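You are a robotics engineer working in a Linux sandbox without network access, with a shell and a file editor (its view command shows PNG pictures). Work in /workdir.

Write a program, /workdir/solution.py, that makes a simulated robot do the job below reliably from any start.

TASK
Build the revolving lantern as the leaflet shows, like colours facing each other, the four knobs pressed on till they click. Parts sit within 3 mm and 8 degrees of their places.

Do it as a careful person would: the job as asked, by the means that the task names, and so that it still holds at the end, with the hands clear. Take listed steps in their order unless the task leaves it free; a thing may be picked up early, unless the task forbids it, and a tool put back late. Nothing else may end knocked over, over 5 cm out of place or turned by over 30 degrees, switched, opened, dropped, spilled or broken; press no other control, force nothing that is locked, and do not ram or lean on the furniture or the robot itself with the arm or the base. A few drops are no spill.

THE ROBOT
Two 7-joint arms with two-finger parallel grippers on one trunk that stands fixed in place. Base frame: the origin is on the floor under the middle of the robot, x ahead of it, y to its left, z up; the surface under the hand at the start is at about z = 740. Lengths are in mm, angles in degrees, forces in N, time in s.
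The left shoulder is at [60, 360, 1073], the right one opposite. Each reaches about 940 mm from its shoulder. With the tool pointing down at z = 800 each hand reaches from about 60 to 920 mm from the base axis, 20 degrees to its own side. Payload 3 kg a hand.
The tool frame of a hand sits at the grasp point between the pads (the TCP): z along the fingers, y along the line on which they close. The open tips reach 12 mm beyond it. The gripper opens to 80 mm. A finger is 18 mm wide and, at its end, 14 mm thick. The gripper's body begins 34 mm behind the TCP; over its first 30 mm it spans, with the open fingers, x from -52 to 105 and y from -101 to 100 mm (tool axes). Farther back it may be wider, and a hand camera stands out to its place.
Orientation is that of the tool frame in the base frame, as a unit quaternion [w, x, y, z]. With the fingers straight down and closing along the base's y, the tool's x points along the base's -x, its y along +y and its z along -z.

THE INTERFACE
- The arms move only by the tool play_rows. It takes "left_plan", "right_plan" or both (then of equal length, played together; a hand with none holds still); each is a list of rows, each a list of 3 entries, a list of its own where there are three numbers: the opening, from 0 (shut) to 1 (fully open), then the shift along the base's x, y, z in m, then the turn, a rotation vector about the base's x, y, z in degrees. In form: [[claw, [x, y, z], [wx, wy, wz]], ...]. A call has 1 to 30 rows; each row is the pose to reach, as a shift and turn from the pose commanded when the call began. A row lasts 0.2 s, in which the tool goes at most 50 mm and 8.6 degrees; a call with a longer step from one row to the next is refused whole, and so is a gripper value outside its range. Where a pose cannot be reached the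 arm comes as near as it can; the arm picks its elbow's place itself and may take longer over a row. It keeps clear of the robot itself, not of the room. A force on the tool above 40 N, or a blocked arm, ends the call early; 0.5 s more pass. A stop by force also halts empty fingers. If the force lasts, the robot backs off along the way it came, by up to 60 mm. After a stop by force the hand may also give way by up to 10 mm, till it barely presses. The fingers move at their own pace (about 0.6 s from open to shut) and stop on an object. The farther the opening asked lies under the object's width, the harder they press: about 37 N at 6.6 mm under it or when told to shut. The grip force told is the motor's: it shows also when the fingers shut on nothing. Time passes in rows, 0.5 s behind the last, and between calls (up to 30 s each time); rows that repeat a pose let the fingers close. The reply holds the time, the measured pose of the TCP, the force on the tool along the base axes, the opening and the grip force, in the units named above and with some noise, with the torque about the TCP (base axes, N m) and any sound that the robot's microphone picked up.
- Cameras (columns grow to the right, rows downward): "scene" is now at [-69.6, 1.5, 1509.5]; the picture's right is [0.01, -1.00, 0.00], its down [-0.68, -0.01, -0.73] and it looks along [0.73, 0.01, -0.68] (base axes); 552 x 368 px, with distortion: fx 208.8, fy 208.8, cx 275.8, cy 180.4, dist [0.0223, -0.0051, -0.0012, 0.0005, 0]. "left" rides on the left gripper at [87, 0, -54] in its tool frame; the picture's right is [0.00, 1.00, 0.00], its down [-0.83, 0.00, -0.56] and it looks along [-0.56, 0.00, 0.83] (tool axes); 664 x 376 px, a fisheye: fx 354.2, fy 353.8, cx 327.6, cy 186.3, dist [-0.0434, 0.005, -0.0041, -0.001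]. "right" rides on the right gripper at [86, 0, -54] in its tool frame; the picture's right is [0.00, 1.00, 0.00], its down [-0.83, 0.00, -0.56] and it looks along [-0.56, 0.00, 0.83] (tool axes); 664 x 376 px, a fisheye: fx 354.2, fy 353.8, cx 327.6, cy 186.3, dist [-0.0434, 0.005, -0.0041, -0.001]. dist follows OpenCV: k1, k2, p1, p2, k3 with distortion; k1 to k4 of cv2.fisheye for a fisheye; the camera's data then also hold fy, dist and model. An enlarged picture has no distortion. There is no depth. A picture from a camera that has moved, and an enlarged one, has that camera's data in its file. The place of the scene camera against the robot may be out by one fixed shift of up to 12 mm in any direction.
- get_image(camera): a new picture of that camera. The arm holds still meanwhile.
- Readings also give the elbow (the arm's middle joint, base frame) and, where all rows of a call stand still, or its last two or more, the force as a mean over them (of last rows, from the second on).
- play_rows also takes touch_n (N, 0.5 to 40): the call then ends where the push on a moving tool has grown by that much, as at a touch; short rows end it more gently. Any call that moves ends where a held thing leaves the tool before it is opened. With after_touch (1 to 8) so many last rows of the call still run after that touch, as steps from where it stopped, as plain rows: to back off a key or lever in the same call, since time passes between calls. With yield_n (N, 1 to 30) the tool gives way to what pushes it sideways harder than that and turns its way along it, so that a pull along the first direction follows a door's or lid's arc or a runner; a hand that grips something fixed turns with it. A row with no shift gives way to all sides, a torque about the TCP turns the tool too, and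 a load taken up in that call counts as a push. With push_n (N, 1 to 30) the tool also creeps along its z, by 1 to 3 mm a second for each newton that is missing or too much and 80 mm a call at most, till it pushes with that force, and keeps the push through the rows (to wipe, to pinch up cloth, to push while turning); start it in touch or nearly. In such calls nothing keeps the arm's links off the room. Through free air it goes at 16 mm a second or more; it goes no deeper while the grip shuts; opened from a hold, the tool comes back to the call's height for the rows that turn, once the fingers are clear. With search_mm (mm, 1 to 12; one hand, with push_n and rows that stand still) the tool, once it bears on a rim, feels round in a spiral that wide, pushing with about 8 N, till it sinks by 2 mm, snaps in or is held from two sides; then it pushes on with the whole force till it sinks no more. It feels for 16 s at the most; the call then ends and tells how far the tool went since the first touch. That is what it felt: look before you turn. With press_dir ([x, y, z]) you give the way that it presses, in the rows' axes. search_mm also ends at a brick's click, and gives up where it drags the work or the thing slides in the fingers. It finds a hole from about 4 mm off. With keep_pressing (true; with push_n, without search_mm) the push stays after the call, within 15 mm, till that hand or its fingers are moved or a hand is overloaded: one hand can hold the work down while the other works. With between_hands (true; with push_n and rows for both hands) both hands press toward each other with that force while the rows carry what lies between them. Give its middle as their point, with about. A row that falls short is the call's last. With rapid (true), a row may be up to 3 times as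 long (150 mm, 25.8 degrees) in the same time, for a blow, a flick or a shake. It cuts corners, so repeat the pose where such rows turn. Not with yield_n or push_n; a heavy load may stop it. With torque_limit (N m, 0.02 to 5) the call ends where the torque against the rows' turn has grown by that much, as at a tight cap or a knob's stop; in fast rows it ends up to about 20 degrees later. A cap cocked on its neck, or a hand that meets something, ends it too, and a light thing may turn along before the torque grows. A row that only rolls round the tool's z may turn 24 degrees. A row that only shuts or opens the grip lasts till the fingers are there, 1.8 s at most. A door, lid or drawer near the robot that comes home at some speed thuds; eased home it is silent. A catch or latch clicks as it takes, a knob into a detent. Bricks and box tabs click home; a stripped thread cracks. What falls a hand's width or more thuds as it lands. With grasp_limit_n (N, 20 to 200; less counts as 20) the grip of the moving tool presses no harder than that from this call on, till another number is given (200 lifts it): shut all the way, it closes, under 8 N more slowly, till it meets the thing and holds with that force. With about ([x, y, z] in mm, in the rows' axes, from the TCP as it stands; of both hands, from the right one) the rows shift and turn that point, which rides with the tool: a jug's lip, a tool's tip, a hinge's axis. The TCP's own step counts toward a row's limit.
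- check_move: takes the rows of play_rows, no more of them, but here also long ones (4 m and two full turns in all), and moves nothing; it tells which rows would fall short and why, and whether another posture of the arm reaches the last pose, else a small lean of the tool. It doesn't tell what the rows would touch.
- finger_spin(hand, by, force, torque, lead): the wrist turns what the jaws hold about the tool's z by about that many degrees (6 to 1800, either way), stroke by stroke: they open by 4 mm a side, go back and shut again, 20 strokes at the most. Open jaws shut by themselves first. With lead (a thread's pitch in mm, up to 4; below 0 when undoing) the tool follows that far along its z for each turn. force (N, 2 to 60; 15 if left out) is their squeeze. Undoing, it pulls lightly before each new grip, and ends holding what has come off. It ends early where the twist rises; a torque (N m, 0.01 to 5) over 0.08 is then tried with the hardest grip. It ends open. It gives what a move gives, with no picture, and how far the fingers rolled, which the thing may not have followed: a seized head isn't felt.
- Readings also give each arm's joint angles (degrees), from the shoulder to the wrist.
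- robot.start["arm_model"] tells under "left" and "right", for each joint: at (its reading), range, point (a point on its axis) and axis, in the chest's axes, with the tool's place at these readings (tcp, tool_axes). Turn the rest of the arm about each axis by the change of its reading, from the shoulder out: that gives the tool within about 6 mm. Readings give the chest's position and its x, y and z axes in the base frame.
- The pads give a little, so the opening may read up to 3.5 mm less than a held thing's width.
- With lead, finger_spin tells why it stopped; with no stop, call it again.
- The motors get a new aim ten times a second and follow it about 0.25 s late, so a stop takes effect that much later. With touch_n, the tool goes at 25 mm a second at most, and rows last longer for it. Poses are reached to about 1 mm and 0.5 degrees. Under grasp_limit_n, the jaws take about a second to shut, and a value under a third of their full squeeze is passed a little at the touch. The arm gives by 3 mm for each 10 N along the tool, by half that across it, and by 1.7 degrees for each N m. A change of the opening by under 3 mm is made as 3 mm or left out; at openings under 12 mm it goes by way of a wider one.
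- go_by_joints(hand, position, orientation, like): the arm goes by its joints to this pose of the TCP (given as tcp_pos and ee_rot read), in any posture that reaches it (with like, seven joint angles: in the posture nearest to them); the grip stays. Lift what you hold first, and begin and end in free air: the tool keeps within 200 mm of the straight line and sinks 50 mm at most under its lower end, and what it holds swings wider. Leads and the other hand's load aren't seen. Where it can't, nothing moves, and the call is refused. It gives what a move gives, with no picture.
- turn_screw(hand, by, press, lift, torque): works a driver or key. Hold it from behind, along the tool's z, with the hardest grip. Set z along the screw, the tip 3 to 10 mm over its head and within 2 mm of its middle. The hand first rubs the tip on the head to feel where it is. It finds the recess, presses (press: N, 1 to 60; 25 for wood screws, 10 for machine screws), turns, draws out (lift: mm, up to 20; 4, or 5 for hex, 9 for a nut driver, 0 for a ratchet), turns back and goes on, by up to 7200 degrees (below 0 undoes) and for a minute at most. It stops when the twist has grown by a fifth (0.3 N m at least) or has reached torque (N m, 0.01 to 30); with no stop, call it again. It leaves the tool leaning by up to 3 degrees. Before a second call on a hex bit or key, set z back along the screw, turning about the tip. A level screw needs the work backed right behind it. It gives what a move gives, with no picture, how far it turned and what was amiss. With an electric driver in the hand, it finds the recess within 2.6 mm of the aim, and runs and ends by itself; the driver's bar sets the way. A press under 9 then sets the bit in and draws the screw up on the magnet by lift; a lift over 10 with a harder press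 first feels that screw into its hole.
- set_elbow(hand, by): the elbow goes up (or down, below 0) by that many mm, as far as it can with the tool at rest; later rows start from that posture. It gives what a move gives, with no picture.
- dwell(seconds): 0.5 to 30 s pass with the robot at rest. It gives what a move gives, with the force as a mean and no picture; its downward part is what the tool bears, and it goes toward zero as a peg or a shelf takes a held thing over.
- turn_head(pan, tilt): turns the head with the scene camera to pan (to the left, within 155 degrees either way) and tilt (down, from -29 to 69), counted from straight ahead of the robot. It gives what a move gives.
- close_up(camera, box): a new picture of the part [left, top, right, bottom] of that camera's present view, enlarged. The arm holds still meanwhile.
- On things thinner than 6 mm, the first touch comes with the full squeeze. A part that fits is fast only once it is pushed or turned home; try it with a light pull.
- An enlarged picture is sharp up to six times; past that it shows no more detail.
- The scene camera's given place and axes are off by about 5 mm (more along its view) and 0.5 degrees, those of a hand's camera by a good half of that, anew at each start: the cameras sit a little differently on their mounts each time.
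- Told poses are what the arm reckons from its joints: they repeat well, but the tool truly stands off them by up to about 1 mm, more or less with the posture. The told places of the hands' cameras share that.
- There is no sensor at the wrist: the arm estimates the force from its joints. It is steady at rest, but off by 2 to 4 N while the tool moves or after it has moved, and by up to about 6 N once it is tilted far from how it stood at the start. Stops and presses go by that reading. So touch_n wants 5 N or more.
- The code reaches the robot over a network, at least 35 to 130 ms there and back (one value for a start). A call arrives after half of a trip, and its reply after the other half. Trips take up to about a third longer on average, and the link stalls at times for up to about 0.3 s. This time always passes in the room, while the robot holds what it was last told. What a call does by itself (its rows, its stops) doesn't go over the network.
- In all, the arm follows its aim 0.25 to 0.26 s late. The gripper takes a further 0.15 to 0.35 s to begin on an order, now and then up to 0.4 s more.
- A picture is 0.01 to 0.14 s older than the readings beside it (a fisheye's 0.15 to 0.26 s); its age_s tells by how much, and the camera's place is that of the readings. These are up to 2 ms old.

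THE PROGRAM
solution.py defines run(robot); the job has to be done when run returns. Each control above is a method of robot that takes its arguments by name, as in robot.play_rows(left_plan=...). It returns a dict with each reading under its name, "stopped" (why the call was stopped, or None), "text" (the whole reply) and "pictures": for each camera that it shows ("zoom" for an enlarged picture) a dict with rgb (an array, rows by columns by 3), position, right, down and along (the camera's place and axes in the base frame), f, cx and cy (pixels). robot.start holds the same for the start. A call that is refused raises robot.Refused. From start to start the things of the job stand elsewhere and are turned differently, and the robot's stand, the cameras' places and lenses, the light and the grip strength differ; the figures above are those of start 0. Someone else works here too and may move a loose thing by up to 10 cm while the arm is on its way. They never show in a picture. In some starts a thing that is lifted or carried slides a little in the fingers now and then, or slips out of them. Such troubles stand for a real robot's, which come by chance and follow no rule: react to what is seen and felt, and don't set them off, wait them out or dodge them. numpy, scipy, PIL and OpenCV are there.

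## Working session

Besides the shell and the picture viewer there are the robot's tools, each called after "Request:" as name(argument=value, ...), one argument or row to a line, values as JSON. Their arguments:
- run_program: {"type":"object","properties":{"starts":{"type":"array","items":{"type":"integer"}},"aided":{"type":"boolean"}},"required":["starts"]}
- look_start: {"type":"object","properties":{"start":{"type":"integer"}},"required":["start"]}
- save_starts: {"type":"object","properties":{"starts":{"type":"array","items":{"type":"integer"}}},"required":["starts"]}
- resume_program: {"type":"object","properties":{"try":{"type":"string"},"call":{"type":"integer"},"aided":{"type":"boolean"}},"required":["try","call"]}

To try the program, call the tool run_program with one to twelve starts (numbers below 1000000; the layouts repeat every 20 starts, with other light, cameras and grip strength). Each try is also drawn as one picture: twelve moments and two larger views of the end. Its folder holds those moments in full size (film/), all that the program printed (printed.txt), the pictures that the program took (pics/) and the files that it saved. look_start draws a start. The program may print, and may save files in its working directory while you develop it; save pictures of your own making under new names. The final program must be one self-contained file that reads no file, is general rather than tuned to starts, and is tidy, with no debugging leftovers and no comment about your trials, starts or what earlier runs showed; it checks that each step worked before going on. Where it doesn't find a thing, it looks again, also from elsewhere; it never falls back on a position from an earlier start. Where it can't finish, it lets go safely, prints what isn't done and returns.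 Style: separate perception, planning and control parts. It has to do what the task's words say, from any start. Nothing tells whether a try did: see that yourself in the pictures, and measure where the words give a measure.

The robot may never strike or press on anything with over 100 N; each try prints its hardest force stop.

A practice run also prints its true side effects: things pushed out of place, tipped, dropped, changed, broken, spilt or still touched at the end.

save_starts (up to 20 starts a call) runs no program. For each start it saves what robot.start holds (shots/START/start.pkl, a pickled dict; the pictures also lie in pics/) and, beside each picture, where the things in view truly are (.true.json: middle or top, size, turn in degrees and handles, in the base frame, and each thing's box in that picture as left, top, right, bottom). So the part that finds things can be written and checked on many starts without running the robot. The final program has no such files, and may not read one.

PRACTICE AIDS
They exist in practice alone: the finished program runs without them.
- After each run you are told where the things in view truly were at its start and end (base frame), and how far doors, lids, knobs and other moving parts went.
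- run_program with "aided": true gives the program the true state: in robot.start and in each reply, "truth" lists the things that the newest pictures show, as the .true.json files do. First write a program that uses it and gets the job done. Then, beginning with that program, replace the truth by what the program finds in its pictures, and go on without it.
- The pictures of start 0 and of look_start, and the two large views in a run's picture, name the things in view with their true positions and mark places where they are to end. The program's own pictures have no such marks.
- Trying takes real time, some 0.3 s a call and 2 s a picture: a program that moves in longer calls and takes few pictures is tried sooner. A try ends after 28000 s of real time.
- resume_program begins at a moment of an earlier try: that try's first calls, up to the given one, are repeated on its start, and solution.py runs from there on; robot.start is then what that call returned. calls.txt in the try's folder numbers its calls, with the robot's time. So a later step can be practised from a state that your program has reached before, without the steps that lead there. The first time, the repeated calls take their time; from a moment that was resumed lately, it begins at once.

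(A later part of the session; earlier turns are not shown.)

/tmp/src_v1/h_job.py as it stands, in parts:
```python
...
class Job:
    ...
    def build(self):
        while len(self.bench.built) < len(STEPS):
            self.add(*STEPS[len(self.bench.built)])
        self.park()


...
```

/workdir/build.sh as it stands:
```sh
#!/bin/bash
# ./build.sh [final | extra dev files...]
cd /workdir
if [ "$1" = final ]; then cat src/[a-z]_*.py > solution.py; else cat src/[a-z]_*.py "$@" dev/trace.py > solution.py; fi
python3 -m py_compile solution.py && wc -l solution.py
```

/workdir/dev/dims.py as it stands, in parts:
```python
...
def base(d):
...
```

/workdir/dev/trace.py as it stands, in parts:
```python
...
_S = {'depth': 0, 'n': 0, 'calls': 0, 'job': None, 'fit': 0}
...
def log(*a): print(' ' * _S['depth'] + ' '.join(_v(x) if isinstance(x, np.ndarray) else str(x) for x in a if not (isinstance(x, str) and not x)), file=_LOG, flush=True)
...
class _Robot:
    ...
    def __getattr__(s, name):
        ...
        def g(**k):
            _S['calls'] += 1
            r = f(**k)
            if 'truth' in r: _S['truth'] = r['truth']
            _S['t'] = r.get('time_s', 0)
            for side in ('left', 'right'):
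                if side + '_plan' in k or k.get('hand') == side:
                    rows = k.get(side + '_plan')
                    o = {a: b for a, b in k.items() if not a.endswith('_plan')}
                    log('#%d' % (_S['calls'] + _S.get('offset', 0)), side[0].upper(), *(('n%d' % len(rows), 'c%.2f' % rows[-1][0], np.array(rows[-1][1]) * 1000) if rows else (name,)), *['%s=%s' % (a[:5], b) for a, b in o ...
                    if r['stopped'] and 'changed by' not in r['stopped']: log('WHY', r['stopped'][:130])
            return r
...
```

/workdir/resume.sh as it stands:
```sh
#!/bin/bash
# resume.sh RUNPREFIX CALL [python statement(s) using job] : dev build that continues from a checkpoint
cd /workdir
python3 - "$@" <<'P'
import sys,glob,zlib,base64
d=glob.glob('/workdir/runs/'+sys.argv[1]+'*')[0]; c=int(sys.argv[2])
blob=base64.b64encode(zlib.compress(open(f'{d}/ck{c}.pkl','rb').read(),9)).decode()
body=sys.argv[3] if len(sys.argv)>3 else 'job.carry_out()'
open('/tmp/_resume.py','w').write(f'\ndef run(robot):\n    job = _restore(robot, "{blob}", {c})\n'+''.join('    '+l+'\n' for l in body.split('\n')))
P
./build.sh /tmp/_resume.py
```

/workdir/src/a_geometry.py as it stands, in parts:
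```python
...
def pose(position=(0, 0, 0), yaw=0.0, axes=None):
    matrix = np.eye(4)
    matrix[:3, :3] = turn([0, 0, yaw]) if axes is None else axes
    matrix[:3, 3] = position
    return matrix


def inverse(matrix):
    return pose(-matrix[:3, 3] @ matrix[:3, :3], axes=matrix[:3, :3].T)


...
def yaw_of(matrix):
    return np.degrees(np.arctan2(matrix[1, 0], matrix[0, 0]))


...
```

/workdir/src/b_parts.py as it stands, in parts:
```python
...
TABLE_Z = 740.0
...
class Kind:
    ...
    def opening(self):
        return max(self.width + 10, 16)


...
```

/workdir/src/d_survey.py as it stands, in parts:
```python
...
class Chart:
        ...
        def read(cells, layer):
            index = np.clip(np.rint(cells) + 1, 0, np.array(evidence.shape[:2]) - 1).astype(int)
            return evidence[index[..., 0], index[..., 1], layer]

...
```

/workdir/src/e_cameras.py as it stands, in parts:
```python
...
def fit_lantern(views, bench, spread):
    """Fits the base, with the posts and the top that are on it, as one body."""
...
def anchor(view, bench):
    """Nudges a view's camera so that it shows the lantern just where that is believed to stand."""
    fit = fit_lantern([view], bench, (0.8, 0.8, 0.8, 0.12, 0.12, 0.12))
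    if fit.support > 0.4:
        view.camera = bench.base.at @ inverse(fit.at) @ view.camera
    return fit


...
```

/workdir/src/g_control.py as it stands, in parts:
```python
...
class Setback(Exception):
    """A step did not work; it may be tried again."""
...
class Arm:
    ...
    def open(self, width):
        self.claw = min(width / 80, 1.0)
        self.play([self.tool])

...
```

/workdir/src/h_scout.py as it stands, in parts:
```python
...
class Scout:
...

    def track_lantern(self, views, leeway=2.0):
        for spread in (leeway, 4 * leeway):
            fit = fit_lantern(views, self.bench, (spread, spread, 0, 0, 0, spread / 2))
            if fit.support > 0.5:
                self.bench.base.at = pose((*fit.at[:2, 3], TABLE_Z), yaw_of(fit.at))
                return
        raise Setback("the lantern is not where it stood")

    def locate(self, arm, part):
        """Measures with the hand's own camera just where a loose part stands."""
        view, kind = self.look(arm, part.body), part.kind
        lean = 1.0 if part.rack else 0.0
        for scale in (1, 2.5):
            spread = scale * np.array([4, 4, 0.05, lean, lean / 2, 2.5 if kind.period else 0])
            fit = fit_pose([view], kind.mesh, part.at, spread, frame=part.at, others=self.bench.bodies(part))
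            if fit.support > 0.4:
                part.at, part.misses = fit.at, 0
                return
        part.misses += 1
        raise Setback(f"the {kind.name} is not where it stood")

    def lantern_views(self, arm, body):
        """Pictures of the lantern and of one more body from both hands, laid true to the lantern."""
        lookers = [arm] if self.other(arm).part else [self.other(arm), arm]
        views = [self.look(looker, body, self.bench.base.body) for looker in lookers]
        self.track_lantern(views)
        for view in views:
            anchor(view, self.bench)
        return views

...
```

```bash
cd /workdir && sed -n '398,447p' runs/018_start1/log.txt | sed 's/ *||.*//' | grep -v "lantern \[" | cut -c1-130; echo; sed -n '553,648p' runs/018_start1/log.txt | sed 's/ *||.*//' | grep -v "lantern \[[0-9]*\] sup" | cut -c1-130
```

```text
 insert right [-65.0 -0.0 27.0|90.0 t0.0]
  #274 R n18 c0.00 (-140.0 230.5 131.0) > (686.5 -52.8 1027.9) w3.3 F(1 -1 -0)
  #275 R n8 c0.00 (-53.5 88.1 -5.5) > (632.7 35.9 1021.8) w3.3 F(0 -1 -1)
  F156 red panel [276, 277] sup 0.83 d (2.0 -5.7 -0.1 -1.0 -0.2 -0.2) [634.3 30.0 915.7|95.0 t1.2]
  #278 R n4 c0.00 (-2.7 4.1 -6.4) > (629.6 39.7 1015.6) w3.3 F(0 -1 -1)
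  F160 red panel [279, 280] sup 0.82 d (-0.7 0.4 -0.2 0.0 0.1 -0.1) [631.1 36.4 909.2|96.2 t0.1]
  #281 R n4 c0.00 (0.5 0.2 -19.2) > (630.2 40.1 996.2) w3.3 F(-1 -1 2)
  #282 R n22 c0.00 (0.0 0.0 -128.8) touch=7.0 > (631.0 39.4 989.7) w3.3 F(-0 -1 -2) STOP 7
  #283 R n6 c0.00 (0.0 0.0 25.9) > (629.8 39.8 1016.4) w3.3 F(0 -1 -2)
  F164 red panel [284, 285] sup 0.83 d (0.6 0.2 0.2 0 0 0.0) [631.8 36.7 910.2|95.8 t0.1]
  #286 R n4 c0.00 (-0.2 -0.1 -20.2) > (630.1 40.0 996.2) w3.3 F(-1 -1 0)
  #287 R n2 c0.00 (-0.5 -0.3 0.0) > (630.1 40.0 996.4) w3.3 F(-1 -1 0)
  #288 R n2 c0.00 (-0.5 -0.3 0.0) > (629.1 38.9 996.0) w3.3 F(-0 0 0)
  #289 R n2 c0.00 (0.5 0.8 0.0) > (629.0 39.9 996.0) w3.3 F(-1 -0 -0)
  #290 R n22 c0.00 (0.0 0.0 -128.8) touch=7.0 > (630.1 39.9 991.5) w3.3 F(-2 -0 -1) STOP 7
  #291 R n6 c0.00 (0.0 0.0 24.0) > (629.4 39.7 1015.3) w3.3 F(-0 -0 -2)
  F168 red panel [292, 293] sup 0.84 d (0.0 0.7 0.0 0.4 -0.1 -0.1) [631.2 37.5 909.1|95.7 t0.5]
  #294 R n4 c0.00 (0.4 -0.1 -19.1) > (629.5 40.1 995.9) w3.3 F(-1 -1 -0)
  #295 R n2 c0.00 (0.3 -0.5 0.0) > (630.6 39.2 996.0) w3.3 F(-0 -0 -1)
  #296 R n2 c0.00 (-0.8 0.4 0.0) > (629.5 40.2 996.0) w3.3 F(0 -1 -2)
  #297 R n2 c0.00 (0.3 -0.6 0.0) > (629.6 39.1 996.0) w3.3 F(-0 1 -2)
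  #298 R n22 c0.00 (0.0 0.0 -128.8) touch=7.0 > (629.9 39.1 989.7) w3.3 F(-0 -1 -1) STOP 7
  #299 R n6 c0.00 (0.0 0.0 25.7) > (629.7 39.0 1015.3) w3.3 F(0 0 -3)
  F172 red panel [300, 301] sup 0.85 d (-0.4 0.3 0.0 0.1 0.1 0.2) [631.0 36.0 909.2|95.8 t0.1]
  #302 R n4 c0.00 (0.2 0.6 -19.2) > (630.0 40.3 996.6) w3.3 F(-1 -2 1)
  #303 R n2 c0.00 (-0.1 -0.7 0.0) > (630.0 39.3 996.4) w3.3 F(-0 -1 1)
  #304 R n2 c0.00 (-0.1 0.3 0.0) > (630.0 39.3 996.3) w3.3 F(-0 -1 1)
  #305 R n2 c0.00 (-0.1 0.3 0.0) > (630.0 39.3 996.4) w3.3 F(-1 -1 1)
  #306 R n22 c0.00 (0.0 0.0 -129.3) touch=7.0 > (629.7 39.3 873.0) w3.3 F(-0 -2 1) STOP 21
 #307 R n1 c0.20 (0.0 0.0 0.0) > (629.7 39.3 873.0) w16.3 F(-0 -1 1)
 #308 R n5 c0.20 (0.0 0.0 35.9) > (629.7 39.7 908.7) w16.3 F(1 0 -0)
 F176 red panel [309, 310] sup 0.97 d (-0.6 -0.2 -0.2 0.2 0.1 0.5) [631.4 35.9 766.8|96.1 t0.2]

 insert left [65.0 65.0 154.5|-30.0 t0.0]
  #385 L n14 c0.00 (190.9 -43.6 168.4) > (754.5 113.7 956.5) w16.3 F(0 -2 1)
  F215 lantern [386, 387] sup 0.65 d (-0.4 1.4 0.0 0 0.0 -0.3) [696.5 43.7 740.0|5.6 t0.0]
  F218 knob [386, 387] sup 0.86 d (0 1.1 -0.4 0.6 -0.4 0.0) [754.5 114.9 938.1|-24.2 t1.0]
  #388 L n5 c0.00 (0.4 0.1 -22.0) > (755.2 113.6 934.2) w16.3 F(1 -0 0)
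  F219 lantern [389, 390] sup 0.59 d (-0.1 -0.2 0.0 0 0.0 0.1) [696.4 43.5 740.0|5.7 t0.0]
  F222 knob [389, 390] sup 0.81 d (0.2 -0.1 0.1 0.4 -0.2 0.0) [755.3 114.4 915.9|-24.2 t0.4]
  #391 L n3 c0.00 (-0.6 0.3 -4.9) > (754.2 113.9 929.3) w16.3 F(-0 -1 1)
  #392 L n2 c0.00 (0.4 0 0.0) > (755.3 113.8 929.4) w16.3 F(1 -1 1)
  #393 L n2 c0.00 (-0.7 0.1 0.0) > (754.1 113.7 929.3) w16.3 F(2 -1 0)
  #394 L n2 c0.00 (0.5 0.2 0.0) > (754.5 114.0 929.1) w16.3 F(0 0 2)
  #395 L n15 c0.00 (0.0 0.0 -22.3) touch=7.0 > (754.8 114.2 914.3) w16.3 F(0 0 -1) STOP 15
  #396 L n9 c0.00 (0.0 0.0 -13.5) touch=30 > (755.3 113.6 908.6) w16.3 F(-3 0 15) heard: snap
 #397 L n1 c0.34 (0.0 0.0 0.0) > (755.3 113.7 908.6) w27.0 F(-1 -1 1)
 #398 L n5 c0.34 (0.0 0.0 30.7) > (754.5 113.9 930.7) w27.0 F(1 -0 1)
 F223 lantern [399, 400] sup 0.57 d (0.0 -0.1 0.0 0 0.0 0) [696.4 43.4 740.0|5.7 t0.0]
 F226 knob [399, 400] sup 0.64 d (-0.7 0 0.1 -0.3 -0.1 0) [753.9 114.6 894.6|-24.3 t0.3]
== CK 400 built 14 t0
add knob [65.0 -65.0 154.5|0.0 t0.0]
 pick right knob[560.7 -59.3 740.0|30.1 t0.0] pitch -0 g[ 0.  0. 18.] ease 1.00/0.52
  #401 L n12 c1.00 (-213.9 152.5 151.3) > (540.9 267.0 1082.7) w79.9 F(-0 -1 0)
  #402 R n10 c0.34 (8.8 128.2 -132.9) > (560.9 -59.9 950.1) w27.4 F(-0 -2 -0)
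  F227 knob [403] sup 0.58 d (-0.1 -0.1 0.0 0 0.0 0.0) [560.5 -59.3 740.0|30.1 t0.0]
  #404 R n3 c0.34 (-0.4 0.6 0.0) > (560.7 -59.0 950.1) w27.4 F(-1 -2 0)
  #405 R n8 c0.34 (0.0 0.0 -154.3) touch=7.0 > (560.2 -58.5 795.8) w27.4 F(0 -1 1)
  F228 knob [406] sup 0.70 d (0.9 0.3 0.0 0 0.0 0.0) [561.4 -59.0 740.1|30.1 t0.0]
  #407 R n3 c0.34 (1.2 -0.5 0.0) > (561.5 -59.6 796.1) w27.4 F(0 0 0)
  #408 R n2 c0.34 (0.0 0.0 -37.7) touch=7.0 > (562.1 -58.9 758.2) w27.4 F(0 -1 0)
  #409 R n2 c0.00 (0.0 0.0 0.0) grasp=200.0 > (562.2 -58.9 758.3) w16.3 F(1 -1 0)
  #410 R n4 c0.00 (0.0 0.0 30.0) > (561.5 -59.6 788.6) w16.3 F(2 -1 -2)
 insert right [65.0 -65.0 154.5|15.0 t0.0]
  #411 R n14 c0.00 (206.0 44.8 167.9) > (767.4 -14.8 956.1) w16.3 F(-1 -0 -0)
  F229 lantern [412, 413] sup 0.60 d (0.2 -1.1 0.0 0 0 0.0) [696.6 42.3 740.0|5.8 t0.0]
  F232 knob [412, 413] sup 0.92 d (-1.1 -1.0 -0.7 0.0 0.5 0) [766.2 -15.8 937.4|20.7 t0.8]
  #414 R n5 c0.00 (1.3 0 -21.4) > (768.9 -14.7 934.5) w16.3 F(1 -0 0)
  F233 lantern [415, 416] sup 0.58 d (0.1 -0.1 0.0 0 0.0 -0.1) [696.7 42.2 740.0|5.7 t0.0]
  F236 knob [415, 416] sup 0.71 d (0.3 -0.2 -0.2 0.2 -0.2 0) [768.3 -15.8 915.6|20.9 t0.8]
  #417 R n3 c0.00 (-0.3 -0.1 -4.7) > (769.3 -14.7 930.5) w16.3 F(0 0 1)
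  #418 R n2 c0.00 (-0.7 -0.1 0.0) > (767.9 -14.3 930.2) w16.3 F(0 -1 0)
  #419 R n2 c0.00 (0.7 -0.5 0.0) > (769.1 -15.2 929.9) w16.3 F(-0 0 -0)
  #420 R n2 c0.00 (-0.5 0.4 0.0) > (768.1 -14.4 930.3) w16.3 F(-0 0 -1)
  #421 R n16 c0.00 (0.0 0.0 -23.0) touch=7.0 > (768.7 -14.4 914.7) w16.3 F(0 -2 2) STOP 14
  #422 R n9 c0.00 (0.0 0.0 -13.4) touch=30 > (769.2 -13.9 913.0) w16.3 F(-2 -2 18)
 #423 R n1 c0.34 (0.0 0.0 0.0) > (769.1 -13.9 913.2) w27.0 F(1 -1 0)
 #424 R n5 c0.34 (0.0 0.0 30.1) > (768.4 -14.5 931.5) w27.0 F(-1 1 -2)
 F237 lantern [425, 426] sup 0.61 d (-0.1 0.3 0.0 0 0.0 0.1) [696.6 42.5 740.0|5.8 t0.0]
 F240 knob [425, 426] sup 0.58 d (0.5 0.5 0.8 0.1 0.3 0) [768.3 -15.2 895.3|20.8 t0.3]
== CK 426 built 15 t0
add knob [-65.0 65.0 154.5|0.0 t0.0]
 pick left knob[539.9 79.6 740.0|-30.3 t0.0] pitch -0 g[ 0.  0. 18.] ease 1.00/0.99
  #427 R n12 c1.00 (-216.1 -173.1 151.0) > (552.3 -187.7 1082.4) w79.5 F(0 -2 -1)
  #428 L n10 c0.34 (-1.0 -187.4 -132.2) > (539.5 79.5 950.0) w27.0 F(1 -1 2)
  F241 knob [429] sup 0.56 d (0.2 0.5 0.0 0.0 0.0 0.0) [540.1 80.1 740.0|-30.3 t0.0]
  #430 L n3 c0.34 (0.6 0.6 0.0) > (540.3 79.6 950.1) w27.0 F(1 -1 2)
  #431 L n8 c0.34 (0.0 0.0 -154.2) touch=7.0 > (540.3 79.6 796.5) w27.0 F(2 0 1)
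  F242 knob [432] sup 0.72 d (0.3 0.3 0 0.0 0 0.0) [540.3 80.4 740.0|-30.3 t0.0]
  #433 L n3 c0.34 (0.0 0.8 0.0) > (540.2 80.6 796.1) w27.0 F(1 -2 1)
  #434 L n2 c0.34 (0.0 0.0 -38.5) touch=7.0 > (539.8 80.4 757.8) w27.0 F(1 -1 1)
  #435 L n2 c0.00 (0.0 0.0 0.0) grasp=200.0 > (539.9 80.5 757.9) w16.3 F(1 -1 1)
  #436 L n5 c0.00 (0.0 0 30.0) > (540.2 80.7 787.5) w16.3 F(0 0 1)
 insert left [-65.0 65.0 154.5|-45.0 t0.0]
  #437 L n11 c0.00 (85.2 19.9 169.0) > (625.7 100.9 956.8) w16.3 F(2 -1 0)
  F243 lantern [438, 439] sup 0.44 d (-0.1 0.6 0.0 0 0.0 -0.1) [696.5 43.1 740.0|5.7 t0.0]
  F244 lantern [438, 439] sup 0.44 d (-0.1 0.6 0.0 0 0.0 -0.1) [696.5 43.1 740.0|5.7 t0.0]
  SETBACK the lantern is not where it stood
== CK 439 built 15 t0
look_round
 #440 L n15 c0.00 (-195.7 439.1 123.2) > (428.8 539.8 1080.0) w16.3 F(1 -1 1)
 #441 R n11 c1.00 (-122.3 -332.3 -2.4) > (429.8 -520.3 1080.4) w79.5 F(0 -0 -0)
 F245 lantern [442, 443] sup 0.83 d (-0.5 1.4 0.0 0 0.0 -0.2) [696.1 43.8 740.0|5.5 t0.0]
 F246 post rack [442, 443] sup 0.94 d (0.3 -1.6 0.0 0.0 0.0 -0.1) [863.3 346.5 740.0|6.4 t0.0]
 F247 panel rack [442, 443] sup 0.80 d (3.8 -1.4 0.0 0.0 0.0 0.7) [842.1 -266.5 740.0|-29.5 t0.0]
 F248 knob [442, 443] sup 0.88 d (0.3 0.2 0 0 0.0 0) [558.7 17.8 740.0|-0.0 t0.0]
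== CK 443 built 15 t0
add knob [-65.0 65.0 154.5|0.0 t0.0]
 insert left [-65.0 65.0 154.5|-30.0 t0.0]
  #444 R n13 c1.00 (122.0 334.0 2.1) > (551.7 -185.8 1081.8) w79.5 F(-0 -2 -1)
  #445 L n17 c0.00 (196.3 -437.6 -123.5) > (625.6 101.8 955.8) w16.3 F(0 -1 1)
  F249 lantern [446, 447] sup 0.44 d (0.1 -0.7 0.0 0.0 0.0 0.2) [696.2 43.1 740.0|5.7 t0.0]
  F250 lantern [446, 447] sup 0.44 d (0.1 -0.8 0.0 0.0 0.0 0.2) [696.2 43.0 740.0|5.7 t0.0]
  SETBACK the lantern is not where it stood
#448 L n15 c0.00 (-195.6 438.2 124.2) > (429.9 540.0 1080.6) w16.3 F(0 -0 0)
#449 R n11 c1.00 (-121.7 -334.2 -1.8) > (430.0 -520.4 1079.6) w79.5 F(1 -2 0)
cpu 65 wall 939
```

```bash
cd /workdir && export OMP_NUM_THREADS=1 && python3 dev/vf.py 018 243 -s620 -c
```

```text
(no output)
```

View /tmp/m.png

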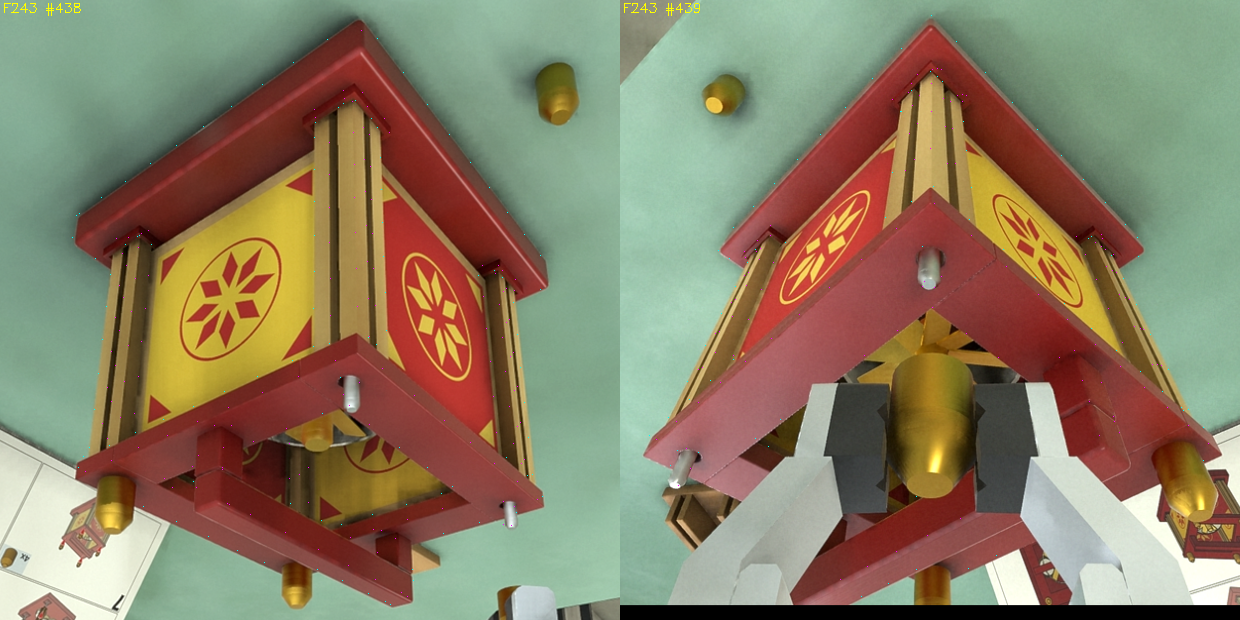

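```bash
cd /workdir && python3 - <<'E'
p='dev/trace.py'; s=open(p).read()
s=s.replace("                    if r['stopped'] and 'changed by'","                    if _S.get('verbose'): log('TEXT', repr([l for l in r['text'].split('\\n') if not any(w in l for w in ('joint', 'elbow', 'chest', 'ee_rot', 'head', 'tcp', 'grip', 'left_', 'torque', 'time_s'))]), [x for x in r if x not in ('text','pictures')] if _S.pop('keys', 0) else '')\n                    if r['stopped'] and 'changed by'")
open(p,'w').write(s)
p='src/h_scout.py'; s=open(p).read()
a=s.index("    def track_lantern"); b=s.index("    def locate")
s=s[:a]+'''    def track_lantern(self, views):
        """Updates where the lantern stands, and lays the views true to it."""
        believed = self.bench.base.at
        for spread in (2.0, 8.0):
            fit = fit_lantern(views, self.bench, (spread, spread, 0, 0, 0, spread / 2))
            self.bench.base.at = pose((*fit.at[:2, 3], TABLE_Z), yaw_of(fit.at))
            if max([anchor(view, self.bench) for view in views]) > 0.45:
                return
            self.bench.base.at = believed
        raise Setback("the lantern is not where it stood")

'''+s[b:]
s=s.replace('''        self.track_lantern(views)
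        for view in views:
            anchor(view, self.bench)
''','''        self.track_lantern(views)
''')
open(p,'w').write(s)
p='src/e_cameras.py'; s=open(p).read()
s=s.replace('''        view.camera = bench.base.at @ inverse(fit.at) @ view.camera
    return fit
''','''        view.camera = bench.base.at @ inverse(fit.at) @ view.camera
    return fit.support
''').replace('''just where that is believed to stand."""''','''where that is believed to stand; gives the support."""''')
open(p,'w').write(s)
E
./resume.sh 018 400 'R=job.arms[1]; L=job.arms[0]; sc=job.scout; b=job.bench
t=plan_step(job.models,b); arm=job.pick(t); seat=STEPS[14][1]
st=best_stance(arm.model, sc.relief(), likenesses(KNOB, b.base.at@seat), inverse(arm.hold), KNOB.opening, 25); seat=inverse(b.base.at)@st.part
T=lambda: b.base.at@seat@inverse(arm.hold)
arm.travel(sc.relief(), raised(T(),45)); sc.measure_hold(arm)
for k in range(9):
    arm.play([shifted(arm.tool,(0,0.3,0))]*2); v=sc.look(arm,b.base.body); f=fit_lantern([v],b,(1.5,1.5,0,0,0,0)); log("LAT",_v(arm.tool[:3,3],2),_v(v.eye,2),_v((f.at-b.base.at)[:3,3],2))
arm.glide(raised(T(),22),rest=2); sc.measure_hold(arm); arm.settle(raised(T(),16.5))
_S["verbose"]=1; _S["keys"]=1
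arm.lower(22,careful=[(0,99)])
arm.play([arm.tool]*8,push_n=12,press_dir=[0,0,-1])
arm.play([arm.tool]*8,push_n=20,press_dir=[0,0,-1])
arm.play([arm.tool]*8,push_n=30,press_dir=[0,0,-1])
arm.play([arm.tool]*3)
_S["verbose"]=0
part=Thing(KNOB,seat); b.loose.remove(arm.part); b.built.append(part); job.let_go(arm); sc.inspect(arm,part)
arm.glide(raised(arm.tool,12)); arm.shut(); _S["verbose"]=1
arm.lower(30,careful=[(0,99)]); arm.play([arm.tool]*8,push_n=30,press_dir=[0,0,-1]); _S["verbose"]=0; arm.glide(raised(arm.tool,20)); arm.open(27); sc.inspect(arm,part)
job.carry_out()'
```

```text
1932 solution.py
```

Request:
resume_program(
  try="018_start1",
  call=400,
)

```text
start 1: the program ran to its end; ended at 901 s after 133 calls; force stops 0; side effects: none; picture: runs/019_start1/film.png
truly, at the start (base frame, mm): lantern base middle [721.0, 43.0, 824.0], turned -85.0 degrees; lantern post middle [851.0, 455.0, 814.0], turned -84.0 degrees; lantern panel middle [874.0, -198.0, 808.0], turned -30.0 degrees; lantern post middle [857.0, 401.0, 814.0], turned -84.0 degrees; lantern panel middle [848.0, -243.0, 808.0], turned -30.0 degrees; lantern post middle [863.0, 347.0, 814.0], turned -84.0 degrees; lantern panel middle [826.0, -282.0, 808.0], turned -30.0 degrees; lantern post middle [869.0, 294.0, 814.0], turned -84.0 degrees; lantern panel middle [800.0, -326.0, 808.0], turned -30.0 degrees; tea light middle [631.0, 203.0, 757.0], turned -89.0 degrees; tea light middle [619.0, 293.0, 757.0], turned -83.0 degrees; lantern spindle middle [875.0, 240.0, 798.0], turned -84.0 degrees; shadow wheel middle [721.0, 248.0, 771.0], turned -99.0 degrees; lantern top middle [644.0, -218.0, 762.0], turned -97.0 degrees; lantern knob middle [563.0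, 157.0, 751.0], turned -97.0 degrees; lantern knob middle [576.0, 84.0, 751.0], turned -80.0 degrees
truly, at the end (base frame, mm): lantern base middle [696.0, 43.0, 824.0], turned -84.0 degrees; lantern post middle [638.0, -29.0, 824.0], turned -83.0 degrees; lantern panel middle [761.0, 50.0, 825.0], turned 97.0 degrees; lantern post middle [624.0, 101.0, 824.0], turned -86.0 degrees; lantern panel middle [690.0, 107.0, 825.0], turned 6.0 degrees; lantern post middle [767.0, -15.0, 824.0], turned -84.0 degrees; lantern panel middle [631.0, 37.0, 825.0], turned 96.0 degrees; lantern post middle [753.0, 114.0, 824.0], turned -173.0 degrees; lantern panel middle [703.0, -21.0, 825.0], turned 6.0 degrees; tea light middle [701.0, 7.0, 779.0], turned -142.0 degrees; tea light middle [692.0, 78.0, 779.0], turned 13.0 degrees; shadow wheel middle [697.0, 43.0, 838.0], turned -92.0 degrees; lantern top middle [696.0, 42.0, 908.0], turned -84.0 degrees; lantern knob middle [754.0, 114.0, 907.0], turned -101.0 degrees; lantern knob middle [624.0, 100.0, 907.0], turned -82.0 degrees; lantern knob middle [638.0, -29.0, 907.0], turned -43.0 degrees
calls 133 cpu 15 wall 310
```

```bash
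cd /workdir && sed -n '/LAT/,/== CK/p' runs/019_start1/log.txt | sed 's/ *||.*//' | grep -v "lantern \[\|n2 c0.00 (0.0 0.3" | cut -c1-420 | head -70; grep "touch=30\|^ F.*knob.*sup\|SETB" runs/019_start1/log.txt | tail -5 | cut -c1-140; tail -3 runs/019_start1/printed.txt | cut -c1-600
```

```text
LAT (767.10 -14.40 958.10) (694.00 -44.03 1006.86) (0.33 0.55 0.00)
LAT (767.10 -14.40 958.10) (694.00 -44.03 1006.86) (0.34 0.55 0.00)
LAT (767.00 -13.60 958.30) (693.69 -43.03 1006.55) (-0.03 0.30 0.00)
LAT (767.00 -13.60 958.30) (693.69 -43.03 1006.55) (-0.03 0.30 0.00)
LAT (767.00 -13.60 958.30) (693.69 -43.03 1006.55) (-0.09 0.34 0.00)
LAT (766.80 -12.40 957.80) (693.69 -42.03 1006.55) (0.01 0.32 0.00)
LAT (766.80 -12.40 957.80) (693.69 -42.03 1006.66) (0.06 0.48 0.00)
LAT (766.80 -12.40 957.80) (693.69 -42.03 1006.65) (0.02 0.45 0.00)
LAT (766.90 -11.40 957.90) (693.69 -41.13 1006.45) (0.16 0.04 0.00)
#432 R n5 c0.00 (1.4 -3.8 -22.9) > (768.5 -15.4 935.1) w16.3 F(0 -1 0)
F19 knob [33, 34] sup 0.72 d (0.3 -0.3 0 0.4 0.0 0.0) [768.4 -16.7 916.6|20.5 t0.4]
#435 R n3 c0.00 (-0.5 0.7 -5.6) > (768.3 -15.1 929.4) w16.3 F(-0 0 -0)
#436 R n2 c0.00 (-0.3 0.4 0.0) > (768.3 -14.0 928.8) w16.3 F(-0 -0 -0)
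#437 R n2 c0.00 (-0.3 -0.7 0.0) > (767.4 -15.3 930.0) w16.3 F(0 0 -1)
#438 R n2 c0.00 (0.6 0.6 0.0) > (768.2 -14.5 929.2) w16.3 F(0 -0 -1)
#439 R n15 c0.00 (0.0 0.0 -22.0) touch=7.0 > (768.1 -15.1 914.5) w16.3 F(-0 -1 0) STOP 12
TEXT ['right_force: [-0.4, -1.2, 0.4]', "stopped in row 12 (right hand): the force on the tool changed by as much as was asked; the commanded pose now lies on the row's line, as far along as the tool got"] ['stopped', 'time_s', 'left_tcp_pos', 'left_ee_rot', 'left_force', 'left_wrist_torque', 'left_grip_width', 'left_gripper_force', 'left_joint angles', 'left_elbow', 'right_tcp_pos', 'right_ee_rot', 'right_force', 'r
#440 R n8 c0.00 (0.0 0.0 0.0) push_=12 > (768.4 -14.6 914.1) w16.3 F(-1 -2 12)
TEXT ['right_force: [-1.3, -1.8, 11.7]', 'right_mean force: [-1.84, -2.23, 10.54]']
#441 R n8 c0.00 (0.0 0.0 0.0) push_=20 > (769.1 -14.3 909.3) w16.3 F(-3 -2 18) heard: snap
TEXT ['right_force: [-3.3, -2.5, 18.0]', 'right_mean force: [-3.4, -2.86, 16.84]', 'heard: snap']
#442 R n8 c0.00 (0.0 0.0 0.0) push_=30 > (769.5 -14.1 907.1) w16.3 F(-6 -6 30)
TEXT ['right_force: [-5.8, -6.0, 30.2]', 'right_mean force: [-5.45, -5.64, 27.11]']
#443 R n3 c0.00 (0.0 0.0 0.0) > (769.5 -14.1 907.1) w16.3 F(-6 -6 30)
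TEXT ['right_force: [-5.7, -6.1, 30.2]', 'right_mean force: [-5.74, -6.09, 30.19]']
#444 R n1 c0.34 (0.0 0.0 0.0) > (770.0 -14.1 907.1) w27.4 F(0 -1 0)
#445 R n5 c0.34 (0.0 0.0 30.5) > (768.3 -14.5 916.2) w27.4 F(-1 -0 -1)
F23 knob [46, 47] sup 0.58 d (0.1 -0.5 0.5 -0.1 0.2 0.0) [768.3 -16.4 895.0|21.0 t0.2]
#448 R n3 c0.34 (0.0 0.0 12.0) > (768.2 -15.0 928.9) w27.4 F(-0 -1 0)
#449 R n2 c0.00 (0.0 0.0 0.0) grasp=200.0 > (768.1 -14.7 930.3) w0.0 F(-1 -2 3)
#450 R n20 c0.00 (0.0 0.0 -30.0) touch=7.0 > (768.0 -14.9 930.3) w0.0 F(0 -2 1) STOP 4
TEXT ['right_force: [0.1, -2.4, 0.8]', "stopped in row 4 (right hand): the force on the tool changed by as much as was asked; the commanded pose now lies on the row's line, as far along as the tool got"]
#451 R n8 c0.00 (0.0 0.0 0.0) push_=30 > (769.1 -14.4 930.5) w0.0 F(-7 -6 29)
TEXT ['right_force: [-7.4, -6.3, 29.3]', 'right_mean force: [-6.15, -5.97, 23.98]']
#452 R n3 c0.00 (0.0 0.0 20.0) > (768.0 -14.8 930.4) w0.0 F(-0 -2 0)
#453 R n1 c0.34 (0.0 0.0 0.0) > (768.0 -14.8 930.4) w27.0 F(-0 -2 -0)
F27 knob [54, 55] sup 0.64 d (0.2 0.3 0.2 -0.2 0.3 0) [768.5 -15.6 894.7|20.9 t0.4]
== CK 455 built 15 t0
 F2 knob [6] sup 0.66 d (1.0 0.1 0.0 0 0.0 0.0) [561.6 -59.2 740.1|30.1 t0.0] || sd (0.05 0.03 0.05 0.00 0.00 0.00)
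  #504 L n10 c0.00 (0.0 0.0 -14.5) touch=30 > (625.9 99.9 908.5) w16.3 F(-4 4 18) heard: snap || q(-5 25 31 116 -21 37 14) t851
 F57 knob [107, 108] sup 0.69 d (-0.3 0.1 0.3 0 0 0) [625.2 100.9 894.8|-24.1 t0.0] || sd (0.10 0.08 0.10 0.34 0.49 0.00)
  #527 R n10 c0.00 (0.0 0.0 -13.8) touch=30 > (639.8 -27.6 914.0) w15.9 F(-7 -6 26) heard: snap || q(1 36 34 98 -24 53 8) t890
 F71 knob [130, 131] sup 0.67 d (0.2 0.2 0.2 0.3 0.3 0) [639.5 -29.0 894.7|35.9 t0.4] || sd (0.11 0.10 0.11 0.35 0.45 0.00)
calls 133 cpu 15 wall 310
```

```bash
cd /workdir
grep -B1 "== CK" runs/018_start1/log.txt | grep "^ F" | cut -c1-100 | sed -n 3,30p; grep "STOP" runs/018_start1/log.txt | sed 's/ *||.*//' | cut -c1-110; sed -n '100,118p' runs/018_start1/log.txt | sed 's/ *||.*//' | cut -c1-120
```

```text
 F32 knob [33, 34] sup 0.00 d (0.0 0.0 0.0 0.0 0.0 0.0) [608.8 -65.9 740.0|0.0 t0.0] || sd (2.00 2.0
 F36 panel [36] sup 0.95 d (0.3 3.9 0.0 -1.9 1.1 0.0) [874.9 -199.0 750.0|-30.2 t2.2] || sd (0.17 0.
 F60 tea light [105, 106] sup 0.75 d (0.9 0.2 1.4 0.2 -0.3 0) [701.1 7.9 763.4|-83.9 t0.4] || sd (0.
 F74 tea light [130, 131] sup 0.69 d (0.4 0.6 1.1 0.3 -0.3 0) [692.7 78.6 763.1|96.1 t0.4] || sd (0.
 F87 spindle [152, 153] sup 0.70 d (0.2 -0.2 1.3 0.1 -0.1 0.0) [696.4 43.3 763.3|6.1 t0.1] || sd (0.
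 F101 shadow wheel [174, 175] sup 0.77 d (0.2 -0.4 0.4 0.4 0.0 0.0) [696.2 43.1 807.9|-8.9 t0.4] || 
 F110 post [192, 193] sup 0.86 d (-0.2 -0.1 0.4 -0.2 0.1 0.3) [753.8 114.6 762.4|-83.6 t0.2] || sd (
 F119 post [210, 211] sup 0.94 d (-0.1 -0.7 0.5 0 -0.1 0.3) [767.6 -15.1 762.5|6.5 t0.1] || sd (0.30
 F128 post [227, 228] sup 0.89 d (0 -0.1 0.2 0 0 -0.3) [624.9 100.7 762.2|5.6 t0.0] || sd (0.12 0.12
 F137 post [245, 246] sup 0.91 d (-0.1 0 -0.3 0.0 0.0 0.2) [638.1 -28.5 761.7|6.1 t0.0] || sd (0.13 
 F150 red panel [265, 266] sup 0.98 d (0.6 -0.1 0.1 0.3 0.1 1.3) [762.1 48.4 767.1|97.0 t0.3] || sd 
 F176 red panel [309, 310] sup 0.97 d (-0.6 -0.2 -0.2 0.2 0.1 0.5) [631.4 35.9 766.8|96.1 t0.2] || s
 F189 yellow panel [331, 332] sup 0.96 d (1.3 -0.1 -0.4 0.1 -0.2 0.7) [691.3 106.9 766.6|5.9 t0.3] |
 F202 yellow panel [352, 353] sup 0.90 d (0.5 0.1 0 -0.2 -0.1 0.1) [703.3 -21.8 767.0|6.2 t0.2] || s
 F212 top [373, 374] sup 0.70 d (0.0 0.0 0.1 -0.1 0 0) [696.9 42.3 886.1|5.9 t0.1] || sd (0.06 0.06 
 F226 knob [399, 400] sup 0.64 d (-0.7 0 0.1 -0.3 -0.1 0) [753.9 114.6 894.6|-24.3 t0.3] || sd (0.13
 F240 knob [425, 426] sup 0.58 d (0.5 0.5 0.8 0.1 0.3 0) [768.3 -15.2 895.3|20.8 t0.3] || sd (0.13 0
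 F248 knob [442, 443] sup 0.88 d (0.3 0.2 0 0 0.0 0) [558.7 17.8 740.0|-0.0 t0.0] || sd (0.23 0.15 0
   #50 R n11 c0.00 (0.0 0.0 -16.0) touch=5 > (560.6 -59.3 757.5) w16.3 F(0 -1 -0) STOP 10
   #66 L n11 c0.00 (0.0 0.0 -16.0) touch=5 > (539.8 79.7 759.3) w16.3 F(1 -3 1) STOP 8
  #102 L n12 c0.00 (0.0 0.0 -16.8) touch=7.0 > (700.6 6.8 784.0) w34.4 F(0 -0 1) STOP 10
  #127 L n12 c0.00 (0.0 0.0 -16.7) touch=7.0 > (692.0 80.7 784.1) w34.4 F(1 -0 0) STOP 11
  #149 L n16 c0.00 (0.0 0.0 -23.7) touch=7.0 > (696.8 42.5 841.5) w4.4 F(1 -2 1) STOP 15
  #171 L n17 c0.00 (0.0 0.0 -25.1) touch=7.0 > (696.8 42.7 863.2) w14.4 F(1 -0 1) STOP 17
  #189 L n23 c0.00 (0.0 0.0 -154.7) touch=7.0 > (753.3 112.6 879.8) w20.0 F(-0 2 2) STOP 20
  #207 L n23 c0.00 (0.0 0.0 -154.9) touch=7.0 > (768.2 -14.9 878.9) w20.0 F(0 -0 1) STOP 23
  #224 L n23 c0.00 (0.0 0.0 -154.5) touch=7.0 > (625.3 100.4 878.6) w20.0 F(0 -1 1) STOP 23
  #242 L n23 c0.00 (0.0 0.0 -154.8) touch=7.0 > (638.4 -28.4 879.4) w20.0 F(-0 -1 -0) STOP 23
  #262 R n22 c0.00 (0.0 0.0 -129.0) touch=7.0 > (760.9 51.2 873.6) w3.3 F(-1 -1 1) STOP 21
  #282 R n22 c0.00 (0.0 0.0 -128.8) touch=7.0 > (631.0 39.4 989.7) w3.3 F(-0 -1 -2) STOP 7
  #290 R n22 c0.00 (0.0 0.0 -128.8) touch=7.0 > (630.1 39.9 991.5) w3.3 F(-2 -0 -1) STOP 7
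  #298 R n22 c0.00 (0.0 0.0 -128.8) touch=7.0 > (629.9 39.1 989.7) w3.3 F(-0 -1 -1) STOP 7
  #306 R n22 c0.00 (0.0 0.0 -129.3) touch=7.0 > (629.7 39.3 873.0) w3.3 F(-0 -2 1) STOP 21
  #328 R n22 c0.00 (0.0 0.0 -128.9) touch=7.0 > (685.7 107.5 873.3) w3.3 F(-0 -1 1) STOP 21
  #349 R n22 c0.00 (0.0 0.0 -128.8) touch=7.0 > (697.4 -22.0 872.6) w3.3 F(2 -1 2) STOP 21
  #370 R n17 c0.00 (0.0 0.0 -30.9) touch=7.0 > (696.2 45.0 925.3) w13.7 F(-0 0 0) STOP 16
  #395 L n15 c0.00 (0.0 0.0 -22.3) touch=7.0 > (754.8 114.2 914.3) w16.3 F(0 0 -1) STOP 15
  #421 R n16 c0.00 (0.0 0.0 -23.0) touch=7.0 > (768.7 -14.4 914.7) w16.3 F(0 -2 2) STOP 14
   #65 L n9 c0.00 (0.0 0.0 -166.1) touch=7.0 > (539.9 80.3 767.6) w16.3 F(1 -2 0)
   #66 L n11 c0.00 (0.0 0.0 -16.0) touch=5 > (539.8 79.7 759.3) w16.3 F(1 -3 1) STOP 8
   #67 L n1 c0.34 (0.0 0.0 0.0) > (539.8 79.8 759.2) w27.0 F(1 -2 1)
   #68 L n5 c0.34 (0.0 0.0 31.0) > (540.0 79.8 790.1) w27.0 F(-1 -1 1)
 slide_base [695.6 43.2 740.0|5.1 t0.0]
  #69 L n18 c0.40 (138.1 -27.9 143.7) > (677.7 52.0 934.4) w32.2 F(0 0 1)
  #70 L n7 c0.40 (43.5 -8.8 -5.8) > (721.6 43.1 928.5) w32.2 F(0 -1 1)
  F41 lantern [71, 72] sup 0.80 d (0.5 -0.6 0.0 0 0 0.2) [722.0 42.6 740.0|5.2 t0.0]
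  F42 lantern [71] sup 0.86 d (-0.1 0.3 0.4 0.0 0 0.0) [721.9 42.9 740.4|5.3 t0.0]
  F43 lantern [72] sup 0.98 d (0 -0.7 0.5 0.0 0 0.0) [722.0 41.9 740.5|5.3 t0.0]
  #73 L n3 c0.40 (0.4 -0.5 0.0) > (721.6 42.3 928.3) w32.2 F(-1 -1 1)
  #74 L n8 c0.40 (0.0 0.0 -151.5) touch=7.0 > (721.7 43.1 776.3) w32.2 F(1 -2 -0)
  #75 L n2 c0.00 (0.0 0.0 0.0) grasp=200.0 > (721.4 42.9 776.3) w21.8 F(-0 -3 -0)
  #76 L n7 c0.00 (-26.5 0.6 0.0) > (695.8 44.0 775.5) w21.8 F(3 2 0)
  #77 L n1 c0.40 (0.0 0.0 0.0) > (695.6 43.4 776.9) w31.8 F(1 0 1)
  #78 L n11 c0.40 (0.0 0.0 151.2) > (695.0 43.2 928.2) w31.8 F(1 -1 0)
  F44 lantern [79, 80] sup 0.52 d (0.8 -0.4 0.0 0 0.0 0.9) [696.6 43.5 738.5|6.0 t0.2]
  F45 lantern [79] sup 0.87 d (-0.4 -0.2 0.3 0.0 0 0.1) [696.2 43.3 740.3|6.1 t0.0]
  F46 lantern [80] sup 0.96 d (-0.2 -1.1 0.5 0.0 0 0.1) [696.4 42.4 740.5|6.1 t0.0]
```

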